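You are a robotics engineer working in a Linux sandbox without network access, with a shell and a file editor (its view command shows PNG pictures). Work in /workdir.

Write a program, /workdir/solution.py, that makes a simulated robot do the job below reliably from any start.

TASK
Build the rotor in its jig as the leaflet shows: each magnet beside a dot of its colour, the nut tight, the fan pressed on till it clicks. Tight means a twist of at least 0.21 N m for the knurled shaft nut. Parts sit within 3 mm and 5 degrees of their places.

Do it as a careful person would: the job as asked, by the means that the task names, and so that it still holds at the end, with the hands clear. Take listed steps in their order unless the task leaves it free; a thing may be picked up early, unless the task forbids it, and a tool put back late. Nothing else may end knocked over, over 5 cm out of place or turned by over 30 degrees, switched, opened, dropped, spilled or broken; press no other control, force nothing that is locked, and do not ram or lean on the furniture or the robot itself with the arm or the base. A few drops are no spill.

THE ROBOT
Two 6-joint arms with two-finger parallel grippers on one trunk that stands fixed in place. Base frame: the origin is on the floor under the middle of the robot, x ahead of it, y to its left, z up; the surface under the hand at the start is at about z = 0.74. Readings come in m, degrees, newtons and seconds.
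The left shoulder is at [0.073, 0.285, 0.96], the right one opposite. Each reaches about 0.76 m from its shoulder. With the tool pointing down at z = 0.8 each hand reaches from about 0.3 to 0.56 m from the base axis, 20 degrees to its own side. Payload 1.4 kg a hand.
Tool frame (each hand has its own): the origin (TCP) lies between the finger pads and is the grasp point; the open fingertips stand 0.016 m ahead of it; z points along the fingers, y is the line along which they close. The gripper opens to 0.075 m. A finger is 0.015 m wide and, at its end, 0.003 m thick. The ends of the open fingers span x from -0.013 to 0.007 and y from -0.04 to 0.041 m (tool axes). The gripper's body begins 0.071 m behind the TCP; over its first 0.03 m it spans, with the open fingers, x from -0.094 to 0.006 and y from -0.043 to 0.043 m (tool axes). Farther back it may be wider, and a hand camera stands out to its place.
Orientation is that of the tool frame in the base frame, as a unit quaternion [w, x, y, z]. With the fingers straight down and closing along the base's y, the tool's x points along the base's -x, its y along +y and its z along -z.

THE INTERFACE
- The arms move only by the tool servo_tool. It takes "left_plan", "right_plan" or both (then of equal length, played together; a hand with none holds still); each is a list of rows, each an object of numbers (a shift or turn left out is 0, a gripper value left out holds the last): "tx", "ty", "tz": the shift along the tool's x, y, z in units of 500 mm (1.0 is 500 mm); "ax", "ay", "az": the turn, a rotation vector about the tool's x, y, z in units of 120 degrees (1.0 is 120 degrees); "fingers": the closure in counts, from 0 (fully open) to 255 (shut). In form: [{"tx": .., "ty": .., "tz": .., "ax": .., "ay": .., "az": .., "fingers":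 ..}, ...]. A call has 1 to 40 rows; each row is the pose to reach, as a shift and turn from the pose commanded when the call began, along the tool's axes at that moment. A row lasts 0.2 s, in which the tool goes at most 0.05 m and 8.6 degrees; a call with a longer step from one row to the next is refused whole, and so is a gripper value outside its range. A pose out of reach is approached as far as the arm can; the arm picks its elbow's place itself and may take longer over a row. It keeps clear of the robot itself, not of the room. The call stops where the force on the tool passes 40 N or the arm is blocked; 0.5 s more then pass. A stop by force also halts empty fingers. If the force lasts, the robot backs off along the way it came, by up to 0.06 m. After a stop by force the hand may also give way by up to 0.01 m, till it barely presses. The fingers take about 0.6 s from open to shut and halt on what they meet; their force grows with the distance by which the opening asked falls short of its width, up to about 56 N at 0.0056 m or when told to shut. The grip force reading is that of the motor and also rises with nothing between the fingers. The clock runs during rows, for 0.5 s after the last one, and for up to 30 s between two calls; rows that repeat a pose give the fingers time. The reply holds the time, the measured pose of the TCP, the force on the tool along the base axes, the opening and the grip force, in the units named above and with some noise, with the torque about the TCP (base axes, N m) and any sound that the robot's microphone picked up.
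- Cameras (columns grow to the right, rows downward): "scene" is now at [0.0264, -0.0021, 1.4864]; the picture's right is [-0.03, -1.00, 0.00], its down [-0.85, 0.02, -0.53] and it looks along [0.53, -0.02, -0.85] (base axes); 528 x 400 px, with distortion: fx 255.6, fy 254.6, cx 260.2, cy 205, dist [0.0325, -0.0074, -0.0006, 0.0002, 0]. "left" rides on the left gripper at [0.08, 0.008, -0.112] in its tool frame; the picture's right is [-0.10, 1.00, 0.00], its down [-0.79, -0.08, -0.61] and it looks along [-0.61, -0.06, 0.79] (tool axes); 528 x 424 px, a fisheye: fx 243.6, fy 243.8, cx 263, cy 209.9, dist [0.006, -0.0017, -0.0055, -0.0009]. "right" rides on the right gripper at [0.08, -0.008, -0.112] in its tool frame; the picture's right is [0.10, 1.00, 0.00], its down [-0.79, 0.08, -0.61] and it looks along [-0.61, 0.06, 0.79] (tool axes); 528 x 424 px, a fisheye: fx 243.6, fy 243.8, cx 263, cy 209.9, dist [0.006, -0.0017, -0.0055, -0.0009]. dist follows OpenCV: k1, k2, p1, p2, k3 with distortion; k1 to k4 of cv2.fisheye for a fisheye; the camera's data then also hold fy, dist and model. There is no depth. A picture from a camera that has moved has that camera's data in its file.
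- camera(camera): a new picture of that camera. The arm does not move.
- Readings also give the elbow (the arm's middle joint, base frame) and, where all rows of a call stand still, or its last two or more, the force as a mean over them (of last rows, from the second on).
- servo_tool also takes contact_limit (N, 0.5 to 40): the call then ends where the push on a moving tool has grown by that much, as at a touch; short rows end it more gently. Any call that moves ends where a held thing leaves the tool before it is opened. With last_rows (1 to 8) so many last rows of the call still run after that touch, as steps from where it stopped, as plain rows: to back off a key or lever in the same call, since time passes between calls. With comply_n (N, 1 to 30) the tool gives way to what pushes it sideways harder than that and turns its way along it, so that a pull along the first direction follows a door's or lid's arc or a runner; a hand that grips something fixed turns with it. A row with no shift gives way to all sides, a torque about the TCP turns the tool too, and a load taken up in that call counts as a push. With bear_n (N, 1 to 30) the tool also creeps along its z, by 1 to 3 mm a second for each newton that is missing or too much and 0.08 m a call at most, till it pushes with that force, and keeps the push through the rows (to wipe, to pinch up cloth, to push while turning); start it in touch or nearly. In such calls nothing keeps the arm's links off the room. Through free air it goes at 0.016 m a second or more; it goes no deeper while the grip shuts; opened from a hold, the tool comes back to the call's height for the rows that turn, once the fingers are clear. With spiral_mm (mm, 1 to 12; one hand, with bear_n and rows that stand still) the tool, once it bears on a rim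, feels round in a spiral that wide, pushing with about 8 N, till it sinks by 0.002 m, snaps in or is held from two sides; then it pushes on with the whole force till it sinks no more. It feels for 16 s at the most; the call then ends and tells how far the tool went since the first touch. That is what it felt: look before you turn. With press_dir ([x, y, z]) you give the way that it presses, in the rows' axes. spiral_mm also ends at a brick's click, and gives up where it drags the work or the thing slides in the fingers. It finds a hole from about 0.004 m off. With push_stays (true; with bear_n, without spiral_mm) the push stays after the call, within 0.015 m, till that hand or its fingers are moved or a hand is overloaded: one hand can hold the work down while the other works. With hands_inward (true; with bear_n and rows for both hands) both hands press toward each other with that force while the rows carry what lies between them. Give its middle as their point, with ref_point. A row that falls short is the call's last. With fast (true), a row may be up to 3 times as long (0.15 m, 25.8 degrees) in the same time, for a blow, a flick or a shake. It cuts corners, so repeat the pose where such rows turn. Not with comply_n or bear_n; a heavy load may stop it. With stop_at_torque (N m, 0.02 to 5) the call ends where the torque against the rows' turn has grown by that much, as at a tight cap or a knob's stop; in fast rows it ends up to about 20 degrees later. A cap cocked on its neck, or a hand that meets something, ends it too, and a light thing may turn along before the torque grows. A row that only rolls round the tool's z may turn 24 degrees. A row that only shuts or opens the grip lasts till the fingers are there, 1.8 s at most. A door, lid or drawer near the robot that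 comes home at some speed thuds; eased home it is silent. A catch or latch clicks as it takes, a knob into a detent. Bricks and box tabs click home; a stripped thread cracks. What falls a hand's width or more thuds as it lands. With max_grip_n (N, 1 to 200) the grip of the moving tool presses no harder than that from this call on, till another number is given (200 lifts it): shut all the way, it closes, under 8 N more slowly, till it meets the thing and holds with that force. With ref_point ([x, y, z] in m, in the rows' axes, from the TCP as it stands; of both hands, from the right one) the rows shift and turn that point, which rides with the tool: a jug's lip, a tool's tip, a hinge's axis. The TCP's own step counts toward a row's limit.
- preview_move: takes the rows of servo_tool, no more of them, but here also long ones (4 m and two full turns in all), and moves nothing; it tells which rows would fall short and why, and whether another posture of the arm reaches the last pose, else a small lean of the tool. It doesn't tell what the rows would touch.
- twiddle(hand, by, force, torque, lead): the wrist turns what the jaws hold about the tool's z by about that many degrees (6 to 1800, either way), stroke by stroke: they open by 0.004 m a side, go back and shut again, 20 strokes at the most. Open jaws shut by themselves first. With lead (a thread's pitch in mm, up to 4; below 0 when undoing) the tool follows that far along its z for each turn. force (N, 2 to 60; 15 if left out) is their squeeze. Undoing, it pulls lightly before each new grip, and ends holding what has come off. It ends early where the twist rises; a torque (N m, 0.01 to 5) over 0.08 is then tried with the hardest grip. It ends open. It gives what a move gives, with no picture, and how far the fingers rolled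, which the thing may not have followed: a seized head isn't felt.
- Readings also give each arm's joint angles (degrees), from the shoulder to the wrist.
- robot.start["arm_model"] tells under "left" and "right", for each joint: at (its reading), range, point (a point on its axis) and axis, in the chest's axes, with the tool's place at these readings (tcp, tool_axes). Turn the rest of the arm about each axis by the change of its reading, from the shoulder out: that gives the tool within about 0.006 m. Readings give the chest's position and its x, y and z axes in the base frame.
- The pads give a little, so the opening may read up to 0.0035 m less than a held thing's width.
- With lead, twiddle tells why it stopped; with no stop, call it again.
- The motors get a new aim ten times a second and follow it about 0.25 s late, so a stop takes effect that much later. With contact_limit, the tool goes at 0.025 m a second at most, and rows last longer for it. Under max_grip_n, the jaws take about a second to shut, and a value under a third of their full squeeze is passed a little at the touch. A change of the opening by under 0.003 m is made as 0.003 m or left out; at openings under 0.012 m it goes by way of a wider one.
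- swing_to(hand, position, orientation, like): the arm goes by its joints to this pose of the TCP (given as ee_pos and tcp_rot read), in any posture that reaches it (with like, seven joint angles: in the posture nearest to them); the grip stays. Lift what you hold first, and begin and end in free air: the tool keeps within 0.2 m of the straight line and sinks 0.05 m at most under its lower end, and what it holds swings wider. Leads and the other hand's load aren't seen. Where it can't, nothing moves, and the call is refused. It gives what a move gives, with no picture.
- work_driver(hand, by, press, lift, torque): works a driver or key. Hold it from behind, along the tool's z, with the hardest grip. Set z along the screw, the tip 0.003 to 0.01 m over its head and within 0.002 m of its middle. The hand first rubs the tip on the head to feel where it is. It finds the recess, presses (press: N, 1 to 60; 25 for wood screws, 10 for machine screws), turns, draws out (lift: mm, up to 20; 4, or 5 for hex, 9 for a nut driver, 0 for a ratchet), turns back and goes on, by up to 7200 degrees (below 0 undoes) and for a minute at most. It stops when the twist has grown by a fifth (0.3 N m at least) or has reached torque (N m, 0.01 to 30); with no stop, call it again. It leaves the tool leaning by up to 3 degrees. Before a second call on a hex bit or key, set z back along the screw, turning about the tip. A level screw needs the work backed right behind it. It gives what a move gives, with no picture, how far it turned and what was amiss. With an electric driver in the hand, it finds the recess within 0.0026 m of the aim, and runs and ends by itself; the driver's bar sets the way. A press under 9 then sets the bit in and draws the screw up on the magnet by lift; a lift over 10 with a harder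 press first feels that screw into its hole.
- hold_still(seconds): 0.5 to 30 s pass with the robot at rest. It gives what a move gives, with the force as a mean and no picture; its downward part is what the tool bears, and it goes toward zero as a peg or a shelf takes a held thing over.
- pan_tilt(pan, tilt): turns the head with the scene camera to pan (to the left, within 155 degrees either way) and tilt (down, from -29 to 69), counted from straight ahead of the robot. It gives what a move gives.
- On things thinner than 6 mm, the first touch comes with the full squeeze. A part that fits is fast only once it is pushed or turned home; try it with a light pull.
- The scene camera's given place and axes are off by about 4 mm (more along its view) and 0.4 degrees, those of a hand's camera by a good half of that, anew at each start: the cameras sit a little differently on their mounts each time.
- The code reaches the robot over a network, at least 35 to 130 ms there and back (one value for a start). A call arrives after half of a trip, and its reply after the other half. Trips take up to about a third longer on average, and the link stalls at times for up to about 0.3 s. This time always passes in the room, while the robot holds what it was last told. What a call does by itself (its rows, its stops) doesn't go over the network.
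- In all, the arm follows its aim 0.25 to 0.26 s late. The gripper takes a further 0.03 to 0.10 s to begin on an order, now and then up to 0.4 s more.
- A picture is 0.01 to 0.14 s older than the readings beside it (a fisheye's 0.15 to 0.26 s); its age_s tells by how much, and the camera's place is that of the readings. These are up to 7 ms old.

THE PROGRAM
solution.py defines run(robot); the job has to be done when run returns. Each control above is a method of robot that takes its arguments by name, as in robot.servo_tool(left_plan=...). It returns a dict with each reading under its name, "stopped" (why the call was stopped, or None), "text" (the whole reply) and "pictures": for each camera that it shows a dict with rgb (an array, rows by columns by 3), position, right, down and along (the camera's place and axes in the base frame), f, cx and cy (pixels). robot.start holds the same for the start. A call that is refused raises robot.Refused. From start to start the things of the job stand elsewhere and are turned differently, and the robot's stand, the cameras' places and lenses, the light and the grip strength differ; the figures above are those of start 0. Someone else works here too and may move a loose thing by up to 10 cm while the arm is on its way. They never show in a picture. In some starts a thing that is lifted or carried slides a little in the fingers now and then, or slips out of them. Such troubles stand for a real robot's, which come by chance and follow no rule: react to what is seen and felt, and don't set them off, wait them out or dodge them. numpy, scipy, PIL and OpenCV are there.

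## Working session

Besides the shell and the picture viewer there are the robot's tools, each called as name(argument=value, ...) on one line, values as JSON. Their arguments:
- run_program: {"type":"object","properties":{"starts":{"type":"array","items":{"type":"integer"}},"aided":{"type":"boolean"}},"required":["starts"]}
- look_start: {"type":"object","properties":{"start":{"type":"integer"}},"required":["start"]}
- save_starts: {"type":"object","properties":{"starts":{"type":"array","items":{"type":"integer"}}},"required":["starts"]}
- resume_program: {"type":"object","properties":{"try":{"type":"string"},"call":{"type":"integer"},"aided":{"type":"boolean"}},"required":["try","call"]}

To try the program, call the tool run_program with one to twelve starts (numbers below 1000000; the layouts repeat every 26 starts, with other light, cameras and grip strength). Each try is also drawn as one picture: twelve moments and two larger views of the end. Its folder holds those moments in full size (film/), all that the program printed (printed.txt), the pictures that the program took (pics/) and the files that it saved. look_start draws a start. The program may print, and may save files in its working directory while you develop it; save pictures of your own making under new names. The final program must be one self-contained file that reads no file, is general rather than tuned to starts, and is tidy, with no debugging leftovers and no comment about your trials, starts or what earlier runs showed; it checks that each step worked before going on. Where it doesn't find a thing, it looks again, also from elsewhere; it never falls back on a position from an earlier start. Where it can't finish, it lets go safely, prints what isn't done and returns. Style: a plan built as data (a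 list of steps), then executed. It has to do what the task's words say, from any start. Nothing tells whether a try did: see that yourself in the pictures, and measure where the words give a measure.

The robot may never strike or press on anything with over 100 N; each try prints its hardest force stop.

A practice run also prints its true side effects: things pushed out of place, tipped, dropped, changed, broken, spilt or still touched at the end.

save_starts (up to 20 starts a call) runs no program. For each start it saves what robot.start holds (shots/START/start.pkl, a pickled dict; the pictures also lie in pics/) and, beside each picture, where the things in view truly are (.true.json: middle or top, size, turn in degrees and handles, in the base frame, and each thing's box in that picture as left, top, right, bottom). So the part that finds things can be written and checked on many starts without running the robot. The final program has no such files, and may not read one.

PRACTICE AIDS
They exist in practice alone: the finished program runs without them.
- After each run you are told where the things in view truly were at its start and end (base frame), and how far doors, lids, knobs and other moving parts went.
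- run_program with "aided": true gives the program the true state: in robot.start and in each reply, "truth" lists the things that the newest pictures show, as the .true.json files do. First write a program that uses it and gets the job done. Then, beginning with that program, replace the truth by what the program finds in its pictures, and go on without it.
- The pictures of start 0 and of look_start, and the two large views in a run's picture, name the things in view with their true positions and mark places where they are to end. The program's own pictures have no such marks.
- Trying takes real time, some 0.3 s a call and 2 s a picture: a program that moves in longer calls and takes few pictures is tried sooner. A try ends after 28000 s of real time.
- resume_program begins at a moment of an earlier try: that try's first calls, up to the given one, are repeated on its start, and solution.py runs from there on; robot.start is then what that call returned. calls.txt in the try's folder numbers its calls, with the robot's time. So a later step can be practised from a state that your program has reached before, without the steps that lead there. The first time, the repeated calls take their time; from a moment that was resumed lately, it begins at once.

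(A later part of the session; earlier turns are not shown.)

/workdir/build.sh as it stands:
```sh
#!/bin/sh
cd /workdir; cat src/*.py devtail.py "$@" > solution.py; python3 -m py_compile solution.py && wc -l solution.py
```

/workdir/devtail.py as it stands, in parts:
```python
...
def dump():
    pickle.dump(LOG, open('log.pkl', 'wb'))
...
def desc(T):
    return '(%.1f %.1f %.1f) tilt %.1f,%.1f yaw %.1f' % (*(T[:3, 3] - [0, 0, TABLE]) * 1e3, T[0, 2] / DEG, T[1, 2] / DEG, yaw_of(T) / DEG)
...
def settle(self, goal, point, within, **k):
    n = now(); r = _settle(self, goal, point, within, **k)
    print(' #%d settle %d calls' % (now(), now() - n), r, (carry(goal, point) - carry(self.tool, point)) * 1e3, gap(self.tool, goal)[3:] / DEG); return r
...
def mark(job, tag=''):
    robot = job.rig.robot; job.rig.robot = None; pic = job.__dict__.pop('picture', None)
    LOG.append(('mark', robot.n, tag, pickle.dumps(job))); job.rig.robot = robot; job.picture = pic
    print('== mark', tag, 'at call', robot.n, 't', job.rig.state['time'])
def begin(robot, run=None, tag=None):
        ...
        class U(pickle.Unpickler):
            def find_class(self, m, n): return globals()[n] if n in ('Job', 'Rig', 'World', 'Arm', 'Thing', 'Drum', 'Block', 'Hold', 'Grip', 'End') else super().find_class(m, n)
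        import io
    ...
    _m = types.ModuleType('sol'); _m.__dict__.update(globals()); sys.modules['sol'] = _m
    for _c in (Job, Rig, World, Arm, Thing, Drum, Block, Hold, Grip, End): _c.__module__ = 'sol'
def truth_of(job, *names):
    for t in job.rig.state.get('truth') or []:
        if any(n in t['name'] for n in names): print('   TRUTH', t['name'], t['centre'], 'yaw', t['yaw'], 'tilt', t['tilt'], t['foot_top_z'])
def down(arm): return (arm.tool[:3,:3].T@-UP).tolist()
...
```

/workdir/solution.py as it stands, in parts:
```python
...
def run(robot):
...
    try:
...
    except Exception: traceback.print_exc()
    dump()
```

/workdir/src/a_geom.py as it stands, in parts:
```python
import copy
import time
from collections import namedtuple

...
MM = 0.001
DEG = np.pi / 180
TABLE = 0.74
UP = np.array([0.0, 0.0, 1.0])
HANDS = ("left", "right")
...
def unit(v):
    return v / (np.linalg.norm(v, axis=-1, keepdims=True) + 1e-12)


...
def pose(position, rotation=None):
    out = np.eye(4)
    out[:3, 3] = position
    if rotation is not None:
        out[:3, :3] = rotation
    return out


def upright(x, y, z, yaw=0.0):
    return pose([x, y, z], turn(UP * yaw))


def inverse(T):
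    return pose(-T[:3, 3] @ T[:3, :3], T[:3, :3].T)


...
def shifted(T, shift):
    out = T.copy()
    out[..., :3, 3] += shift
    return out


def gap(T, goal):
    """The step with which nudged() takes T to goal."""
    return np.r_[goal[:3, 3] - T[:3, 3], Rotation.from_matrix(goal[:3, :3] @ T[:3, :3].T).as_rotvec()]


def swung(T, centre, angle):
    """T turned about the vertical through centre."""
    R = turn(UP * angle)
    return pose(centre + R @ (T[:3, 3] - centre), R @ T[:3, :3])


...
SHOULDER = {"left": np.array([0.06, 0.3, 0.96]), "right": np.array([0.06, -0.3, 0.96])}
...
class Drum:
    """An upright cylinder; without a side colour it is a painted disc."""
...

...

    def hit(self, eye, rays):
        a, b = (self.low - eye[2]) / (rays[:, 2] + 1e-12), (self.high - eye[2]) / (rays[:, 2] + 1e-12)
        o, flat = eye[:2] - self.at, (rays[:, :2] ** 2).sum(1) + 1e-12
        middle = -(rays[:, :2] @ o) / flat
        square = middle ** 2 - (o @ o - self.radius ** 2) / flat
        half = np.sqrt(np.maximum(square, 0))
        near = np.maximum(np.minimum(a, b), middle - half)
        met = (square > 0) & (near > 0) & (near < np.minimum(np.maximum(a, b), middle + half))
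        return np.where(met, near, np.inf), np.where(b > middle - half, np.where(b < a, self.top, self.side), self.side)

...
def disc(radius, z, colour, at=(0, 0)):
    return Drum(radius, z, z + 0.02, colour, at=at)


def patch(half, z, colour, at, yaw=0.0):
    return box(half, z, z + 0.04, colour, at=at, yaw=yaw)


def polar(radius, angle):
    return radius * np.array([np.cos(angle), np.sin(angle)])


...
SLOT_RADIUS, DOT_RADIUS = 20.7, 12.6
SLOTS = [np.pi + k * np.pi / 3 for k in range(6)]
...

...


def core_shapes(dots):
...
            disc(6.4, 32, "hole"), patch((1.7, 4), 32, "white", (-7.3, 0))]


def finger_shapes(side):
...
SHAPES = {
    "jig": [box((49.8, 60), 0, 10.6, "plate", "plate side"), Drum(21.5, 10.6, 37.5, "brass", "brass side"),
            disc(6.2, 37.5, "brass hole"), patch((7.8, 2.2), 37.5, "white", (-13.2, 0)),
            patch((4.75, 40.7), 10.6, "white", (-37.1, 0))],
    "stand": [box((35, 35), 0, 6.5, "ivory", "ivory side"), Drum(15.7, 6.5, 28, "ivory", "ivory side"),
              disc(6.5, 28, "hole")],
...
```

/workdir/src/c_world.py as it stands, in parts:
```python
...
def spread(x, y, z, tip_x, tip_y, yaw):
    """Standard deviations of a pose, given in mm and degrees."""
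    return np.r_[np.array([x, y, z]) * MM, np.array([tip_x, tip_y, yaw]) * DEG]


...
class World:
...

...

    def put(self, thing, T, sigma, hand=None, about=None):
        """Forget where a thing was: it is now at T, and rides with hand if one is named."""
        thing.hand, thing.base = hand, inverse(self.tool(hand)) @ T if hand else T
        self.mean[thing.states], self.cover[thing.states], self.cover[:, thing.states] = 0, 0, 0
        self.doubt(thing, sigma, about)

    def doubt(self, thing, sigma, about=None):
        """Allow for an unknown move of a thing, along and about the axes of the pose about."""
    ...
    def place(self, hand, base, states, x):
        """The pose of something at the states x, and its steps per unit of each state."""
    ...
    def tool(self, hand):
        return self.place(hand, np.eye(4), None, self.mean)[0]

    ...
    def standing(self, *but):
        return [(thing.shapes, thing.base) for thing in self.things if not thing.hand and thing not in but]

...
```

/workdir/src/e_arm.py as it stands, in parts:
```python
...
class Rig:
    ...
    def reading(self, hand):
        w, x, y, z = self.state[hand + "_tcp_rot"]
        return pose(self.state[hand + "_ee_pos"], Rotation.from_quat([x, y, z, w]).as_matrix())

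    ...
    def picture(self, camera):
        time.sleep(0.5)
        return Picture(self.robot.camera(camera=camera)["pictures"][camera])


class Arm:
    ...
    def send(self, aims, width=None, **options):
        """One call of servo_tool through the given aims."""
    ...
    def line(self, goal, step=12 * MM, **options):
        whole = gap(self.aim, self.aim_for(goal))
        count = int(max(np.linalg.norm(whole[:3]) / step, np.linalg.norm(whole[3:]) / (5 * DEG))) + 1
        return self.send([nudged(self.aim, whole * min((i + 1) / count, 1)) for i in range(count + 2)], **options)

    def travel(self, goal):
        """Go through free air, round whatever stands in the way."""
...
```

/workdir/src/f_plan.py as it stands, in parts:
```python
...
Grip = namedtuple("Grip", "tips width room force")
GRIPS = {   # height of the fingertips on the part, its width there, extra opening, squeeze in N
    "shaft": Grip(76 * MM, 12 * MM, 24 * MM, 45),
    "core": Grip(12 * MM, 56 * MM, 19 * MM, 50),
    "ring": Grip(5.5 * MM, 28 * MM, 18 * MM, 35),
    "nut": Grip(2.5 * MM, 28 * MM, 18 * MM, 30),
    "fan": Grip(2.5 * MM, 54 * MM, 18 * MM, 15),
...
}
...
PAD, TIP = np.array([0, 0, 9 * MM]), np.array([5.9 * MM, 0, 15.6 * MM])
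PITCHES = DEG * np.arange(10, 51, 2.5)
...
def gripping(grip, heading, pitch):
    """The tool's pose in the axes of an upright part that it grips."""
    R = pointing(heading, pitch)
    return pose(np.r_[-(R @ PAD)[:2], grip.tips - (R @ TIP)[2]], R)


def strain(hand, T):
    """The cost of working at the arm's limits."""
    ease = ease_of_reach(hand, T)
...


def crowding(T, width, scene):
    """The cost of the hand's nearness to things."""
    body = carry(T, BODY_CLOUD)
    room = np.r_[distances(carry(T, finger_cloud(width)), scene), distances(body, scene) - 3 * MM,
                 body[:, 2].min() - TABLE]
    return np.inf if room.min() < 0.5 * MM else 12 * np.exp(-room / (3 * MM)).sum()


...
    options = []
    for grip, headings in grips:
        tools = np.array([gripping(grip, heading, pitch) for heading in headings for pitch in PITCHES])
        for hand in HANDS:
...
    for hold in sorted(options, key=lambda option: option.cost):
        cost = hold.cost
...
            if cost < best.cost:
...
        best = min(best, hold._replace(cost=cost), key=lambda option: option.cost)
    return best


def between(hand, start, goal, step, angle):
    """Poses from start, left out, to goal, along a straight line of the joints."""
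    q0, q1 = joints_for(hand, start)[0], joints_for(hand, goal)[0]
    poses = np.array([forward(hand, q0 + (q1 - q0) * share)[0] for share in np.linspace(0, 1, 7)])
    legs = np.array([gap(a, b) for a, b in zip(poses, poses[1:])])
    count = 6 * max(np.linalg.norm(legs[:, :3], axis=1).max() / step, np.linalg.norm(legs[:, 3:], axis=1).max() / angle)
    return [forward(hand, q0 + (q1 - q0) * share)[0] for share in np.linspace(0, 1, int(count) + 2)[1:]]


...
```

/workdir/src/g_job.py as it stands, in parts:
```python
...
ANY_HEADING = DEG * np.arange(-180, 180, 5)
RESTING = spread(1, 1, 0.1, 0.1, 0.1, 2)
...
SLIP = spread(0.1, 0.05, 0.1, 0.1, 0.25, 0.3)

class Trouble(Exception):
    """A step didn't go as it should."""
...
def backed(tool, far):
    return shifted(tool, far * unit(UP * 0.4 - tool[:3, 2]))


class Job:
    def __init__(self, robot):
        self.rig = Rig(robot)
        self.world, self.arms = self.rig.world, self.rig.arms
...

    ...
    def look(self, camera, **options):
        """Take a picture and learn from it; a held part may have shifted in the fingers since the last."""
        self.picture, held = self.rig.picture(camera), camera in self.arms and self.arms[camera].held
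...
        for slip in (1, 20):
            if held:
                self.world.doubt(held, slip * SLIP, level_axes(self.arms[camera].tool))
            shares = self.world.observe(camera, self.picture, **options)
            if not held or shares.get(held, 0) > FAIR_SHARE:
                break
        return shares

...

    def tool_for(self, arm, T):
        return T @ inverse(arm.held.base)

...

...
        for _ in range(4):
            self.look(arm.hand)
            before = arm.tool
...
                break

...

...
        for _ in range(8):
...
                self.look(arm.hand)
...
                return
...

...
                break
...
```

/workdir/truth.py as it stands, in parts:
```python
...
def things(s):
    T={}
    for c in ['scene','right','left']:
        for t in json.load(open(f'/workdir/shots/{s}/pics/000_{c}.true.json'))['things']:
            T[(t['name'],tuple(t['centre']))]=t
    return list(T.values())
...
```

```bash
cd /workdir && python3 - <<'E'
s=open('src/a_geom.py').read()
s=s.replace("import time\n","import copy\nimport time\n",1)
s=s.replace('''    def hit(self, eye, rays):
        a, b = (self.low''','''    def raised(self, height):
        other = copy.copy(self)
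        other.low, other.high, other.middle = self.low + height, self.high + height, self.middle + UP * height
        return other

    def hit(self, eye, rays):
        a, b = (self.low''')
s=s.replace('''def core_shapes(dots):
    shapes = [Drum(28, 0, 32, "iron", "iron side"), disc(6.4, 32, "hole"), patch((1.7, 4), 32, "white", (-7.3, 0))]
    for angle, colour in zip(SLOTS, dots):
        shapes += [patch((2.85, 8.55), 32, "hole", polar(SLOT_RADIUS, angle), angle),
                   disc(3.5, 32, colour, polar(DOT_RADIUS, angle))]
    return shapes
''','''def slot_shape(slot, colour):
    return patch((2.85, 8.55), 32, colour, polar(SLOT_RADIUS, SLOTS[slot]), SLOTS[slot])


def core_shapes(dots):
    """The core's body, its six slots, their dots, its bore and its mark."""
    return [Drum(28, 0, 32, "iron", "iron side"), *(slot_shape(slot, "hole") for slot in range(6)),
            *(disc(3.5, 32, colour, polar(DOT_RADIUS, angle)) for angle, colour in zip(SLOTS, dots)),
            disc(6.4, 32, "hole"), patch((1.7, 4), 32, "white", (-7.3, 0))]
''')
open('src/a_geom.py','w').write(s)

s=open('src/f_plan.py').read()
a=s.index('def best_hold(');b=s.index('def between(')
s=s[:a]+'''def best_hold(ends, grips, scene):
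    """The easiest hold on a part that serves at each of ends; grips lists (grip, headings in the part's axes)."""
    options = []
    for grip, headings in grips:
        tools = np.array([gripping(grip, heading, pitch) for heading in headings for pitch in PITCHES])
        for hand in HANDS:
            cost, picks = np.tile(((PITCHES / DEG - 27) / 15) ** 2, len(headings)), []
            for end in ends:
                T = np.array(end.poses)[:, None] @ tools
                strains = np.maximum(strain(hand, T), strain(hand, shifted(T, UP * end.rise)))
                cost, picks = cost + strains.min(0), picks + [strains.argmin(0)]
            options += [Hold(cost[i], hand, grip, tools[i], [pick[i] for pick in picks])
                        for i in np.flatnonzero(cost < np.inf)]
    best = NO_HOLD
    for hold in sorted(options, key=lambda option: option.cost):
        cost = hold.cost
        for end, pick in zip(ends, hold.picks):
            if cost < best.cost:
                cost += crowding(end.poses[pick] @ hold.tool, hold.grip.width + end.opening * hold.grip.room, scene)
        best = min(best, hold._replace(cost=cost), key=lambda option: option.cost)
    return best


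'''+s[b:]
s=s.replace('''Hold = namedtuple("Hold", "cost hand grip tool")   # tool: the tool's pose in the part's axes
''','''End = namedtuple("End", "poses rise opening")   # where a part may lie, how far it goes straight up, share of the opening
Hold = namedtuple("Hold", "cost hand grip tool picks")   # the tool's pose in the part's axes, the pose picked at each end
NO_HOLD = Hold(np.inf, None, None, None, None)
''')
s=s.replace('''    return np.where(ease > 4, 60 / np.maximum(ease, 4) - 1.5, np.inf).clip(0)''','''    return np.where(ease > 4, 60 / np.clip(ease, 4, 60) - 1, np.inf)''')
s=s.replace('''    "edges": Grip(20 * MM, 16 * MM, 12 * MM, 35),
    "faces": Grip(20 * MM, 5 * MM, 14 * MM, 35),''','''    "edges": Grip(20 * MM, 16 * MM, 12 * MM, 50),
    "faces": Grip(20 * MM, 5 * MM, 14 * MM, 50),''')
open('src/f_plan.py','w').write(s)

s=open('devtail.py').read()
s=s.replace("'Hold', 'Grip')","'Hold', 'Grip', 'End')").replace("Hold, Grip): _c","Hold, Grip, End): _c")
s=s.replace("def rel(job,t): return desc(inverse(job.seat(-TABLE))@job.world.pose(t))","def rel(job,t): return desc(shifted(inverse(job.world.pose(job.part['jig']))@job.world.pose(t),UP*TABLE))")
open('devtail.py','w').write(s)

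s=open('src/g_job.py').read()
a=s.index('    def tool_for(')
s=s[:a]+'''    def tool_for(self, arm, T):
        return T @ inverse(arm.held.base)

    def height(self, thing, place):
        """How far a thing is above a place."""
        return (inverse(place) @ self.world.pose(thing))[2, 3]

    def line_up(self, arm, target):
        """Look and correct till the held part is at the pose that target() gives."""
        for _ in range(4):
            self.look(arm.hand)
            before = arm.tool
            there = arm.settle(self.tool_for(arm, target()), arm.held.base[:3, 3], (0.7 * MM, 1.3 * MM, 1.2 * DEG))
            if there and np.linalg.norm(gap(before, arm.tool)[:3]) < 2 * MM:
                break

    def enter(self, arm, place, entry):
        """Set the held part onto or into the work, which it meets at the height entry over the pose place()."""
        def over(height):
            toward_arm = unit((SHOULDER[arm.hand] - place()[:3, 3]) * [1, 1, 0])
            return shifted(place() @ pose(UP * (entry + height)), 0.4 * MM * toward_arm)

        arm.travel(self.tool_for(arm, over(12 * MM)))
        for _ in range(8):
            self.line_up(arm, lambda: over(3 * MM))
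            for goal in (over(-4 * MM), over(-9 * MM)):
                arm.line(self.tool_for(arm, goal), 2 * MM)
                self.look(arm.hand)
            if self.height(arm.held, place()) < entry - 4.5 * MM:
                return
            arm.line(self.tool_for(arm, over(6 * MM)), 4 * MM)
        raise Trouble(f"the {arm.held.kind} won't go on")

    def lower(self, arm, place, bottom):
        """Let the held part down to a height over its place, with a little twist where it binds."""
        for _ in range(10):
            height = self.height(arm.held, place)
            if height < bottom + 2 * MM:
                break
            goal = self.tool_for(arm, place @ pose(UP * max(height - 14 * MM, bottom - 2 * MM)))
            arm.line(goal, 3 * MM)
            if self.height(arm.held, place) > height - 4 * MM:
                for twist in (5, -5, 0):
                    arm.line(swung(goal, place[:3, 3], twist * DEG))
                if self.height(arm.held, place) > height - 4 * MM:
                    break

    def release(self, arm, opening):
        """Take the strain off the arm, open the fingers and draw back."""
        arm.held = None
        arm.send([self.rig.reading(arm.hand)])
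        arm.grip(opening)
        arm.line(backed(arm.tool, 50 * MM), 8 * MM)
'''
s=s.replace('''        self.picture, held = self.rig.picture(camera), camera in self.arms and self.arms[camera].held
''','''        self.picture, held = self.rig.picture(camera), camera in self.arms and self.arms[camera].held
        if self.rotor:
            self.world.doubt(self.rotor, WOBBLE, self.world.pose(self.part["jig"]) @ pose(UP * 27 * MM))
''')
s=s.replace("self.part, self.magnets, self.dots = {}, [], []","self.part, self.magnets, self.dots, self.rotor = {}, [], [], None")
s=s.replace("SLIP = ","WOBBLE = spread(0, 0, 0.03, 0.25, 0.25, 0.3)\nSLIP = ")
open('src/g_job.py','w').write(s)
s=open('src/c_world.py').read()
s=s.replace('''    def put(self, thing''','''    def remove(self, thing):
        self.things.remove(thing)

    def put(self, thing''')
open('src/c_world.py','w').write(s)
E
cat > x7.py <<'E'
def stack(job,kind,height,entry,bottom):
    w=job.world;t=job.part[kind];yaws=DEG*np.arange(-180,180,10)
    at=lambda y: w.pose(job.rotor)@upright(0,0,height,y)
    hold=best_hold([End([w.pose(t)],.02,1),End([at(y) for y in yaws],entry+.012,1)],[(GRIPS[kind],ANY_HEADING)],w.standing(t));print(kind,hold[:3],hold.tool[:3,2])
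    job.pick(t,hold);arm=job.arms[hold.hand];job.look(arm.hand);y=yaws[hold.picks[1]]
    job.enter(arm,lambda:at(y),entry);print(rel(job,t));truth_of(job,kind);mark(job,kind+'on')
    job.lower(arm,at(y),bottom);job.look(arm.hand);print(rel(job,t));truth_of(job,kind);mark(job,kind+'low')
    job.release(arm,hold.grip.width+hold.grip.room)
    w.put(t,at(y)@pose(UP*bottom),spread(.5,.5,4,1,1,1));job.look(arm.hand);print(rel(job,t));truth_of(job,kind);mark(job,kind)
def run(robot):
    job=begin(robot,'022_start9','hover');w=job.world
    try:
        co=job.rotor=job.part['core'];sh=job.part['shaft'];w.remove(sh);w.remove(job.magnets[0])
        co.shapes=core_shapes(job.dots)+[s.raised(-38*MM) for s in SHAPES['shaft'][:-1]];co.shapes[1]=slot_shape(0,'red')
        arm=job.arms['right'];m=arm.held
        slot=lambda: w.pose(co)@upright(*polar(SLOT_RADIUS*MM,SLOTS[1]),0,SLOTS[1]+np.pi)
        job.enter(arm,slot,32*MM);job.release(arm,23*MM);w.remove(m);co.shapes[2]=slot_shape(1,'blue');job.look('right');truth_of(job,'blue')
        stack(job,'ring',32*MM,44*MM,0)
        co.shapes+=[s.raised(32*MM) for s in SHAPES['ring']];w.remove(job.part['ring'])
        stack(job,'nut',45*MM,31*MM,10*MM)
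    except Exception: traceback.print_exc()
    dump()
E
./build.sh x7.py
```

```text
1310 solution.py
```

resume_program(try="022_start9", call=238, aided=true)

```text
start 9: the program ran to its end; ended at 419 s after 109 calls; force stops 0; side effects: none; picture: runs/023_start9/film.png
truly, at the start (base frame, m): collared shaft middle [0.519, 0.345, 0.797], turned -77.0 degrees; slotted core middle [0.424, 0.107, 0.756], turned -126.0 degrees; brass end ring middle [0.643, 0.009, 0.747], turned -53.0 degrees; red magnet middle [0.394, -0.132, 0.761], turned -84.0 degrees; blue magnet middle [0.399, -0.179, 0.761], turned -84.0 degrees; red magnet middle [0.404, -0.225, 0.761], turned -84.0 degrees; blue magnet middle [0.442, -0.127, 0.761], turned -84.0 degrees; red magnet middle [0.447, -0.174, 0.761], turned -84.0 degrees; blue magnet middle [0.452, -0.22, 0.761], turned -84.0 degrees; knurled shaft nut middle [0.51, -0.173, 0.746], turned -123.0 degrees; cooling fan middle [0.57, -0.314, 0.747], turned 54.0 degrees; shaft holder middle [0.605, 0.14, 0.754], turned -90.0 degrees; magnet holder middle [0.423, -0.176, 0.747], turned -84.0 degrees
truly, at the end (base frame, m): collared shaft middle [0.535, 0.0, 0.814], turned -89.0 degrees; slotted core middle [0.535, 0.0, 0.811], turned -89.0 degrees; brass end ring middle [0.535, 0.0, 0.833], turned -64.0 degrees; red magnet middle [0.404, -0.225, 0.761], turned -84.0 degrees; blue magnet middle [0.442, -0.127, 0.761], turned -84.0 degrees; red magnet middle [0.447, -0.174, 0.761], turned -84.0 degrees; blue magnet middle [0.452, -0.22, 0.761], turned -84.0 degrees; knurled shaft nut middle [0.535, 0.0, 0.853], turned -93.0 degrees; cooling fan middle [0.57, -0.314, 0.747], turned 54.0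 degrees; shaft holder middle [0.605, 0.14, 0.754], turned -90.0 degrees; magnet holder middle [0.423, -0.176, 0.747], turned -84.0 degrees; leaflet middle [0.802, -0.08, 0.873], turned -91.0 degrees
4]
 #303 send r {'max_grip_n': np.int64(200)} t 367.7 F [2.5, -1.2, 0.5] M [0.0, 0.03, 0.03] w 45.8 g 0.0 None []
 #306 look right 0.2s [ 0.4   1.77  2.    0.28 -0.15  0.08] ho100 ji82 st66 fa94 co40 nu96 re82 bl93 re69 bl61
 #308 look right 0.3s [ 0.01  1.43  1.48  0.03 -0.13  0.08] ho96 ji69 st47 fa89 co31 nu85 re88 bl65 re63 bl66
 #309 settle 1 calls True [ 0.78  0.19 -0.99] [ 0.19  0.12 -0.21]
 #310 look right 0.1s [ 0.09 -0.11  0.05 -0.02 -0.   -0.02] ho96 ji69 st66 fa87 co33 nu85 re94 bl60 re66 bl70
 #311 send r {'max_grip_n': np.int64(30)} t 378.9 F [-2.5, -0.9, 1.1] M [-0.02, -0.05, 0.0] w 27.0 g 26.3 None []
 #313 look right 0.2s [-0.49  0.29 -0.68  0.03  0.14 -0.01] ho100 ji71 st80 fa97 co37 nu75 re95 bl71 re79 bl73 held nut [ 0.17  0.05  0.1  -0.05  0.4  -0.08]
 #317 look right 0.1s [ 0.03 -0.51  0.68  0.    0.   -0.02] ji77 st89 co55 nu64 held nut [ 0.13  0.11 -0.07  0.02  0.09 -0.01]
 #327 settle 10 calls False [1.52 0.41 2.15] [0.02 0.06 0.11]
 #328 look right 0.2s [ 0.37 -1.04 -0.21 -0.09  0.01 -0.08] ji81 st94 co63 nu64 held nut [ 0.03  0.06 -0.07  0.    0.08 -0.05]
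 #332 settle 4 calls True [0.61 0.22 0.83] [-0.33  0.23  0.11]
 #333 look right 0.1s [ 0.38 -0.35  0.27 -0.01 -0.06 -0.03] ji75 st94 co55 nu60 held nut [ 0.12  0.09 -0.02  0.09 -0.04 -0.01]
 #333 settle 0 calls True [0.15 0.14 0.72] [-0.37  0.17  0.15]
 #335 look right 0.1s [ 0.16  0.24  0.84  0.09 -0.07  0.01] ji74 st92 co60 nu69 held nut [ 0.01  0.04 -0.07  0.05  0.02 -0.03]
 #337 look right 0.1s [-0.1  -0.06 -0.01  0.    0.03 -0.01] ji78 st94 co58 nu63 held nut [ 0.02  0.03 -0.06  0.03  0.04 -0.01]
(1.6 1.1 125.3) tilt -0.0,0.1 yaw 29.4
   TRUTH knurled shaft nut [0.536, 0.001, 0.871] yaw -93.0 tilt 0 [0.865, 0.877]
== mark nuton at call 337 t 405.6
 #343 look right 0.2s [-0.43  0.37  0.1   0.03  0.06  0.08] ji82 st92 co50 nu40 held nut [ 0.  0. -0. -0.  0.  0.]
 #343 look right 0.1s [-0.01  0.    0.01 -0.    0.    0.  ] ji81 st92 co49 nu48 held nut [ 0.47  0.7  -0.72  1.79  0.07  0.2 ]
(0.5 1.1 106.9) tilt 0.4,-1.2 yaw 30.1
   TRUTH knurled shaft nut [0.534, 0.001, 0.853] yaw -93.0 tilt 1 [0.847, 0.86]
== mark nutlow at call 343 t 413.8
 #345 send r {'max_grip_n': np.int64(200)} t 416.4 F [0.0, 0.4, 0.6] M [-0.01, -0.01, -0.02] w 45.8 g 0.1 None []
 #347 look right 0.1s [-0.78  0.52 -0.25 -0.02  0.09  0.08] ji80 st94 co50 nu70
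(0.8 -0.4 107.3) tilt 0.1,0.3 yaw 29.6
   TRUTH knurled shaft nut [0.535, 0.0, 0.853] yaw -93.0 tilt 0 [0.847, 0.859]
== mark nut at call 347 t 418.8
```

```bash
cd /workdir; grep -v "look\|send" runs/023_start9/printed.txt | cut -c1-200
```

```text
 #245 settle 5 calls True [0.15 0.1  1.29] [-0.25  0.02 -0.02]
 #249 settle 3 calls True [ 0.44 -0.12  0.71] [-0.25 -0.07 -0.08]
   TRUTH blue magnet [0.525, -0.018, 0.811] yaw -30.0 tilt 0 [0.795, 0.827]
ring (np.float64(5.994738085332994), 'left', Grip(tips=0.0055, width=0.028, room=0.018000000000000002, force=35)) [ 0.47 -0.56 -0.68]
 #268 settle 2 calls True [-0.11  0.12  0.5 ] [ 0.09 -0.06 -0.24]
 #278 settle 2 calls True [-0.26  0.45 -0.9 ] [-0.05  0.48  0.05]
 #280 settle 1 calls True [-0.56  0.15 -0.97] [0.19 0.44 0.15]
(2.8 -1.3 125.5) tilt -0.4,0.2 yaw -10.4
   TRUTH brass end ring [0.537, 0.0, 0.872] yaw -64.0 tilt 1 [0.865, 0.879]
== mark ringon at call 284 t 336.8
(2.3 -1.2 87.4) tilt -0.0,0.5 yaw -10.4
   TRUTH brass end ring [0.536, 0.0, 0.834] yaw -65.0 tilt 1 [0.827, 0.841]
== mark ringlow at call 296 t 354.9
(1.1 -0.7 86.1) tilt 0.1,0.1 yaw -10.5
   TRUTH brass end ring [0.535, 0.0, 0.833] yaw -65.0 tilt 0 [0.827, 0.84]
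== mark ring at call 300 t 359.9
nut (np.float64(1.1811928131553922), 'right', Grip(tips=0.0025, width=0.028, room=0.018000000000000002, force=30)) [ 0.54  0.05 -0.84]
 #309 settle 1 calls True [ 0.78  0.19 -0.99] [ 0.19  0.12 -0.21]
 #327 settle 10 calls False [1.52 0.41 2.15] [0.02 0.06 0.11]
 #332 settle 4 calls True [0.61 0.22 0.83] [-0.33  0.23  0.11]
 #333 settle 0 calls True [0.15 0.14 0.72] [-0.37  0.17  0.15]
(1.6 1.1 125.3) tilt -0.0,0.1 yaw 29.4
   TRUTH knurled shaft nut [0.536, 0.001, 0.871] yaw -93.0 tilt 0 [0.865, 0.877]
== mark nuton at call 337 t 405.6
(0.5 1.1 106.9) tilt 0.4,-1.2 yaw 30.1
   TRUTH knurled shaft nut [0.534, 0.001, 0.853] yaw -93.0 tilt 1 [0.847, 0.86]
== mark nutlow at call 343 t 413.8
(0.8 -0.4 107.3) tilt 0.1,0.3 yaw 29.6
   TRUTH knurled shaft nut [0.535, 0.0, 0.853] yaw -93.0 tilt 0 [0.847, 0.859]
== mark nut at call 347 t 418.8
```

```bash
cd /workdir && ls && wc -l src/*.py devtail.py && cat src/a_geom.py
```

```text
__pycache__
anf.py
anf2.py
anf3.py
anf4.py
anf5.py
anf6.py
build.sh
cal1.pkl
cal1.py
cal2.pkl
cal2.py
cal3.py
cam.py
dev.py
devtail.py
fitdims.py
hid.py
ja.py
ja2.py
kin.py
kin2.py
lib0.py
mont.py
pics
plot.py
prof.py
reach.py
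runs
shots
solution.py
src
start0
sv.py
t1.py
t10.py
t11.py
t12.py
t13.py
t2.py
t3.py
t4.py
t5.py
t6.py
t7.py
t8.py
t9.py
tab.py
truth.py
v
vis.py
x1.py
x2.py
x3.py
x4.py
x5.py
x6.py
x7.py
  299 src/a_geom.py
  135 src/b_vision.py
  216 src/c_world.py
  115 src/d_find.py
  118 src/e_arm.py
  129 src/f_plan.py
  197 src/g_job.py
   79 devtail.py
 1288 total
import copy
import time
from collections import namedtuple

import cv2
import numpy as np
from scipy.optimize import linear_sum_assignment
from scipy.spatial import ConvexHull
from scipy.spatial.transform import Rotation
from scipy.stats import siegelslopes

MM = 0.001
DEG = np.pi / 180
TABLE = 0.74
UP = np.array([0.0, 0.0, 1.0])
HANDS = ("left", "right")


# ---------------------------------------------------------------- poses

def unit(v):
    return v / (np.linalg.norm(v, axis=-1, keepdims=True) + 1e-12)


def wrap(angle):
    return (angle + np.pi) % (2 * np.pi) - np.pi


def turn(vector):
    return Rotation.from_rotvec(vector).as_matrix()


def pose(position, rotation=None):
    out = np.eye(4)
    out[:3, 3] = position
    if rotation is not None:
        out[:3, :3] = rotation
    return out


def upright(x, y, z, yaw=0.0):
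    return pose([x, y, z], turn(UP * yaw))


def inverse(T):
    return pose(-T[:3, 3] @ T[:3, :3], T[:3, :3].T)


def carry(T, points):
    return points @ T[:3, :3].T + T[:3, 3]


def nudged(T, step):
    """T shifted by step[:3] and turned about its own origin by step[3:], in the outer axes."""
    return pose(T[:3, 3] + step[:3], turn(step[3:]) @ T[:3, :3])


def shifted(T, shift):
    out = T.copy()
    out[..., :3, 3] += shift
    return out


def gap(T, goal):
    """The step with which nudged() takes T to goal."""
    return np.r_[goal[:3, 3] - T[:3, 3], Rotation.from_matrix(goal[:3, :3] @ T[:3, :3].T).as_rotvec()]


def swung(T, centre, angle):
    """T turned about the vertical through centre."""
    R = turn(UP * angle)
    return pose(centre + R @ (T[:3, 3] - centre), R @ T[:3, :3])


def yaw_of(T):
    return np.arctan2(T[1, 0] - T[0, 1], T[0, 0] + T[1, 1])


def tilt_of(T):
    return np.arccos(np.clip(T[2, 2], -1, 1))


def pointing(heading, pitch, roll=0.0):
    """Tool axes: the fingers swung up from straight down by pitch, toward heading."""
    return Rotation.from_euler("ZYZ", [heading, np.pi - pitch, roll]).as_matrix()


# ---------------------------------------------------------------- the arms' geometry

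SHOULDER = {"left": np.array([0.06, 0.3, 0.96]), "right": np.array([0.06, -0.3, 0.96])}
SIDE = {"left": 1, "right": -1}
SHOULDER_OUT, UPPER_ARM, FOREARM, ELBOW_SET = 0.02, 0.264, 0.245, 0.06
WRIST, HAND, CRANK = 0.074, 0.1663, 0.044
JOINT_RANGE = DEG * np.array([[-148, 148], [-88, 118], [2, 175], [-88, 88], [2, 178], [-118, 118]])
MOUNT = {"left": pose([0.0795, 0.0078, -0.1117], turn([-0.4962, -0.5476, 1.6017])),
         "right": pose([0.0795, -0.0078, -0.1126], turn([-0.5334, -0.4835, 1.4152]))}


def forward(hand, q):
    """The tool's pose at the joint angles q, with each joint's axis and a point on it."""
    R, p = np.eye(3), SHOULDER[hand]
    links = [((0, 0, 1), (SHOULDER_OUT, 0, 0), 0), ((0, 1, 0), (0, 0, UPPER_ARM), 0),
             ((0, 1, 0), (FOREARM, 0, ELBOW_SET), np.pi / 2), ((0, 1, 0), (WRIST, 0, 0), 0),
             ((0, 0, -1), (0, 0, 0), np.pi / 2), ((1, 0, 0), (HAND, 0, -CRANK), 0)]
    axes, points = [], []
    for angle, (axis, link, zero) in zip(q, links):
        axes.append(R @ axis)
        points.append(p)
        R = R @ cv2.Rodrigues(np.array(axis, float) * (angle - zero))[0]
        p = p + R @ link
    return pose(p, R @ np.array([[0, 0, 1], [0, 1, 0], [-1, 0, 0]])), np.array(axes), np.array(points)


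def joints_for(hand, T):
    """The joint angles for a tool pose or an array of them, and by how much the arm could stretch farther."""
    x, y, z, tcp = np.moveaxis(T[..., :3, :], (-1, -2), (0, 1))
    w = tcp - HAND * z - CRANK * x
    w = [w[i] - SHOULDER[hand][i] for i in range(3)]
    q1 = np.arctan2(w[1], w[0])
    c, s = np.cos(q1), np.sin(q1)
    dip = np.arctan2(-z[2], z[0] * c + z[1] * s)
    q5 = np.pi / 2 - np.arcsin(np.clip(z[1] * c - z[0] * s, -1, 1))
    under = -np.array([np.sin(dip) * c, np.sin(dip) * s, np.cos(dip)])
    out, high = np.hypot(w[0], w[1]) - SHOULDER_OUT - WRIST * np.cos(dip), w[2] + WRIST * np.sin(dip)
    fore, span = np.hypot(FOREARM, ELBOW_SET), np.hypot(out, high)
    bend = np.arccos(np.clip((span ** 2 - UPPER_ARM ** 2 - fore ** 2) / (2 * UPPER_ARM * fore), -1, 1))
    q2 = np.arctan2(out, high) - np.arctan2(fore * np.sin(bend), UPPER_ARM + fore * np.cos(bend))
    q3 = bend + np.arctan2(ELBOW_SET, FOREARM)
    q6 = np.arctan2(-(y * under).sum(0), (x * under).sum(0))
    return np.stack([q1, q2, q3, dip + np.pi / 2 - q2 - q3, q5, q6], -1), UPPER_ARM + fore - span


def ease_of_reach(hand, T):
    """Room to the nearest limit of the arm, in mm of stretch or degrees of a joint."""
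    q, slack = joints_for(hand, T)
    return np.minimum(slack / MM, np.minimum(q - JOINT_RANGE[:, 0], JOINT_RANGE[:, 1] - q).min(-1) / DEG)


# ---------------------------------------------------------------- shapes, given in mm

COLOURS = {
    "table": (42, 80, 60), "plate": (58, 60, 62), "plate side": (24, 28, 28), "brass": (142, 114, 42),
    "brass side": (62, 52, 14), "white": (215, 210, 200), "hole": (14, 14, 12), "ivory": (192, 184, 166),
    "ivory side": (145, 142, 124), "red": (165, 44, 42), "blue": (48, 76, 160), "iron": (88, 90, 96),
    "iron side": (22, 36, 31), "steel": (115, 119, 122), "steel side": (22, 38, 31), "orange": (175, 70, 30),
    "thread": (98, 103, 106), "chrome": (28, 56, 42), "finger": (50, 48, 46), "purple": (90, 70, 92),
    "brass hole": (34, 22, 2),
}
COLOUR_INDEX = {name: i for i, name in enumerate(COLOURS)}


def dotted(a, b, step):
    """Points along the line from a to b, with its direction at each."""
    n = int(np.linalg.norm(b - a) / step + 0.6)
    return np.c_[a + np.outer(np.arange(1, n + 1) / (n + 1), b - a), np.tile(unit(b - a), (n, 1))]


class Drum:
    """An upright cylinder; without a side colour it is a painted disc."""

    def __init__(self, radius, low, high, top, side=None, at=(0, 0), outline=True):
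        self.radius, self.low, self.high = radius * MM, low * MM, high * MM
        self.at, self.paint, self.outline = np.array(at) * MM, side is None, outline
        self.top, self.side = COLOUR_INDEX[top], COLOUR_INDEX[side or top]
        self.middle = np.r_[self.at, (self.low + self.high) / 2]
        self.bound = np.hypot(self.radius, (self.high - self.low) / 2)

    def raised(self, height):
        other = copy.copy(self)
        other.low, other.high, other.middle = self.low + height, self.high + height, self.middle + UP * height
        return other

    def hit(self, eye, rays):
        a, b = (self.low - eye[2]) / (rays[:, 2] + 1e-12), (self.high - eye[2]) / (rays[:, 2] + 1e-12)
        o, flat = eye[:2] - self.at, (rays[:, :2] ** 2).sum(1) + 1e-12
        middle = -(rays[:, :2] @ o) / flat
        square = middle ** 2 - (o @ o - self.radius ** 2) / flat
        half = np.sqrt(np.maximum(square, 0))
        near = np.maximum(np.minimum(a, b), middle - half)
        met = (square > 0) & (near > 0) & (near < np.minimum(np.maximum(a, b), middle + half))
        return np.where(met, near, np.inf), np.where(b > middle - half, np.where(b < a, self.top, self.side), self.side)

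    def edges(self, eye, step):
        a = np.linspace(0, 2 * np.pi, max(8, int(2 * np.pi * self.radius / step)), endpoint=False)
        rim = self.at + self.radius * np.c_[np.cos(a), np.sin(a)]
        found = [np.c_[rim, 0 * a + z, -np.sin(a), np.cos(a), 0 * a]
                 for z in ([self.high] if self.paint else [self.low, self.high])]
        if not self.paint:
            o = eye[:2] - self.at
            spread = np.arccos(min(1.0, self.radius / np.linalg.norm(o)))
            for angle in np.arctan2(o[1], o[0]) + np.array([spread, -spread]):
                xy = self.at + self.radius * np.array([np.cos(angle), np.sin(angle)])
                found.append(dotted(np.r_[xy, self.low], np.r_[xy, self.high], step))
        return np.vstack(found)

    def distance(self, points):
        out = np.linalg.norm(points[:, :2] - self.at, axis=1) - self.radius
        over = np.maximum(self.low - points[:, 2], points[:, 2] - self.high)
        return np.hypot(np.maximum(out, 0), np.maximum(over, 0)) + np.minimum(np.maximum(out, over), 0)


class Block:
    """The convex body between two quadrangles; without a side colour it is a painted patch."""

    def __init__(self, corners, top, side=None, outline=True):
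        self.corners, self.paint, self.outline = np.array(corners) * MM, side is None, outline
        planes = ConvexHull(self.corners).equations
        self.planes = planes[np.unique(planes.round(6) + 0.0, axis=0, return_index=True)[1]]
        self.colour = np.where(self.planes[:, 2] > 0.9, COLOUR_INDEX[top], COLOUR_INDEX[side or top])
        self.middle = self.corners.mean(0)
        self.bound = np.linalg.norm(self.corners - self.middle, axis=1).max()

    def hit(self, eye, rays):
        slope = rays @ self.planes[:, :3].T + 1e-12
        t = -(self.planes[:, :3] @ eye + self.planes[:, 3]) / slope
        entering = np.where(slope < 0, t, -np.inf)
        near = entering.max(1)
        met = (near > 0) & (near < np.where(slope > 0, t, np.inf).min(1))
        return np.where(met, near, np.inf), self.colour[entering.argmax(1)]

    def edges(self, eye, step):
        pairs = [(4 + i, 4 + (i + 1) % 4) for i in range(4)]
        if not self.paint:
            pairs += [(i, (i + 1) % 4) for i in range(4)] + [(i, i + 4) for i in range(4)]
        return np.vstack([dotted(self.corners[a], self.corners[b], step) for a, b in pairs])

    def distance(self, points):
        return (points @ self.planes[:, :3].T + self.planes[:, 3]).max(1)


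def box(half, low, high, top, side=None, at=(0, 0), yaw=0.0, outline=True):
    plan = np.array([(1, 1), (-1, 1), (-1, -1), (1, -1)]) * half @ turn(UP * yaw)[:2, :2].T + at
    return Block([(*xy, z) for z in (low, high) for xy in plan], top, side, outline)


def disc(radius, z, colour, at=(0, 0)):
    return Drum(radius, z, z + 0.02, colour, at=at)


def patch(half, z, colour, at, yaw=0.0):
    return box(half, z, z + 0.04, colour, at=at, yaw=yaw)


def polar(radius, angle):
    return radius * np.array([np.cos(angle), np.sin(angle)])


# ---------------------------------------------------------------- the things; a white mark lies on a thing's -x

SLOT_RADIUS, DOT_RADIUS = 20.7, 12.6
SLOTS = [np.pi + k * np.pi / 3 for k in range(6)]
POCKETS = [(x, y) for y in (-24, 24) for x in (-47, 0, 47)]
POCKET_FLOOR = 5 * MM


def slot_shape(slot, colour):
    return patch((2.85, 8.55), 32, colour, polar(SLOT_RADIUS, SLOTS[slot]), SLOTS[slot])


def core_shapes(dots):
    """The core's body, its six slots, their dots, its bore and its mark."""
    return [Drum(28, 0, 32, "iron", "iron side"), *(slot_shape(slot, "hole") for slot in range(6)),
            *(disc(3.5, 32, colour, polar(DOT_RADIUS, angle)) for angle, colour in zip(SLOTS, dots)),
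            disc(6.4, 32, "hole"), patch((1.7, 4), 32, "white", (-7.3, 0))]


def finger_shapes(side):
    """A finger whose pad lies in y = 0, as slices of (z, front x, back x, thickness)."""
    slices = [(15.6, 5.9, -3.7, 2.8), (7.5, 6.5, -12, 4), (-4.5, 7, -20.7, 5.2), (-18.5, 7.6, -29.3, 8.4),
              (-32.5, 8.2, -46, 14), (-46.5, 8.8, -64, 19), (-60, 10, -94, 27)]
    rings = [[(front, 0, z), (front, side * thick, z), (back, side * thick * 0.6, z), (back, 0, z)]
             for z, front, back, thick in slices]
    return [Block(rings[i + 1] + rings[i], "finger", "finger", outline=i < 4) for i in range(len(rings) - 1)]


SHAPES = {
    "jig": [box((49.8, 60), 0, 10.6, "plate", "plate side"), Drum(21.5, 10.6, 37.5, "brass", "brass side"),
            disc(6.2, 37.5, "brass hole"), patch((7.8, 2.2), 37.5, "white", (-13.2, 0)),
            patch((4.75, 40.7), 10.6, "white", (-37.1, 0))],
    "stand": [box((35, 35), 0, 6.5, "ivory", "ivory side"), Drum(15.7, 6.5, 28, "ivory", "ivory side"),
              disc(6.5, 28, "hole")],
    "holder": [box((72, 42), 0, 4.5, "ivory", "ivory side")]
    + [box((11, 5.5), 4.5, 15, "ivory", "ivory side", at, outline=False) for at in POCKETS],
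    "shaft": [Drum(27, 32, 36.5, "brass", "brass side"), Drum(6, 0, 32, "chrome", "chrome", outline=False),
              Drum(6, 36.5, 73, "brass", "brass", outline=False), Drum(6, 73, 96, "thread", "thread"),
              Drum(4.8, 96, 114, "thread", "chrome"), patch((9.8, 2.05), 36.5, "white", (-16.6, 0))],
    "core": core_shapes(["red", "blue"] * 3),
    "red": [box((2.3, 7.9), 0.3, 31.7, "red", "red")],
    "blue": [box((2.3, 7.9), 0.3, 31.7, "blue", "blue")],
    "ring": [Drum(27, 0, 3.7, "brass", "brass side"), Drum(14, 3.7, 13, "brass", "brass side"), disc(6.6, 13, "brass hole")],
    "nut": [Drum(14, 0, 12, "steel", "steel side"), disc(6.2, 12, "hole")],
    "fan": [Drum(27, 0, 15, "orange", "orange")],
    "leaflet": [Block([(x + lean, y, z) for lean, z in ((-8, 0), (145, 255))
                       for x, y in ((0, -210), (0, 210), (10, 210), (10, -210))], "white", "white", outline=False)],
}
FINGERS = {side: finger_shapes(side) for side in (1, -1)}
PALM = [box((54, 46), -95, -55, "finger", "finger", (-42, 0), outline=False),
        Drum(32, -220, -95, "finger", "finger", (-44, 0), outline=False)]
CAMERA_ARM = [box((12, 16), -130, -106, "finger", "finger", (88, 0)), box((44, 7), -126, -114, "finger", "finger", (32, 0))]
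```

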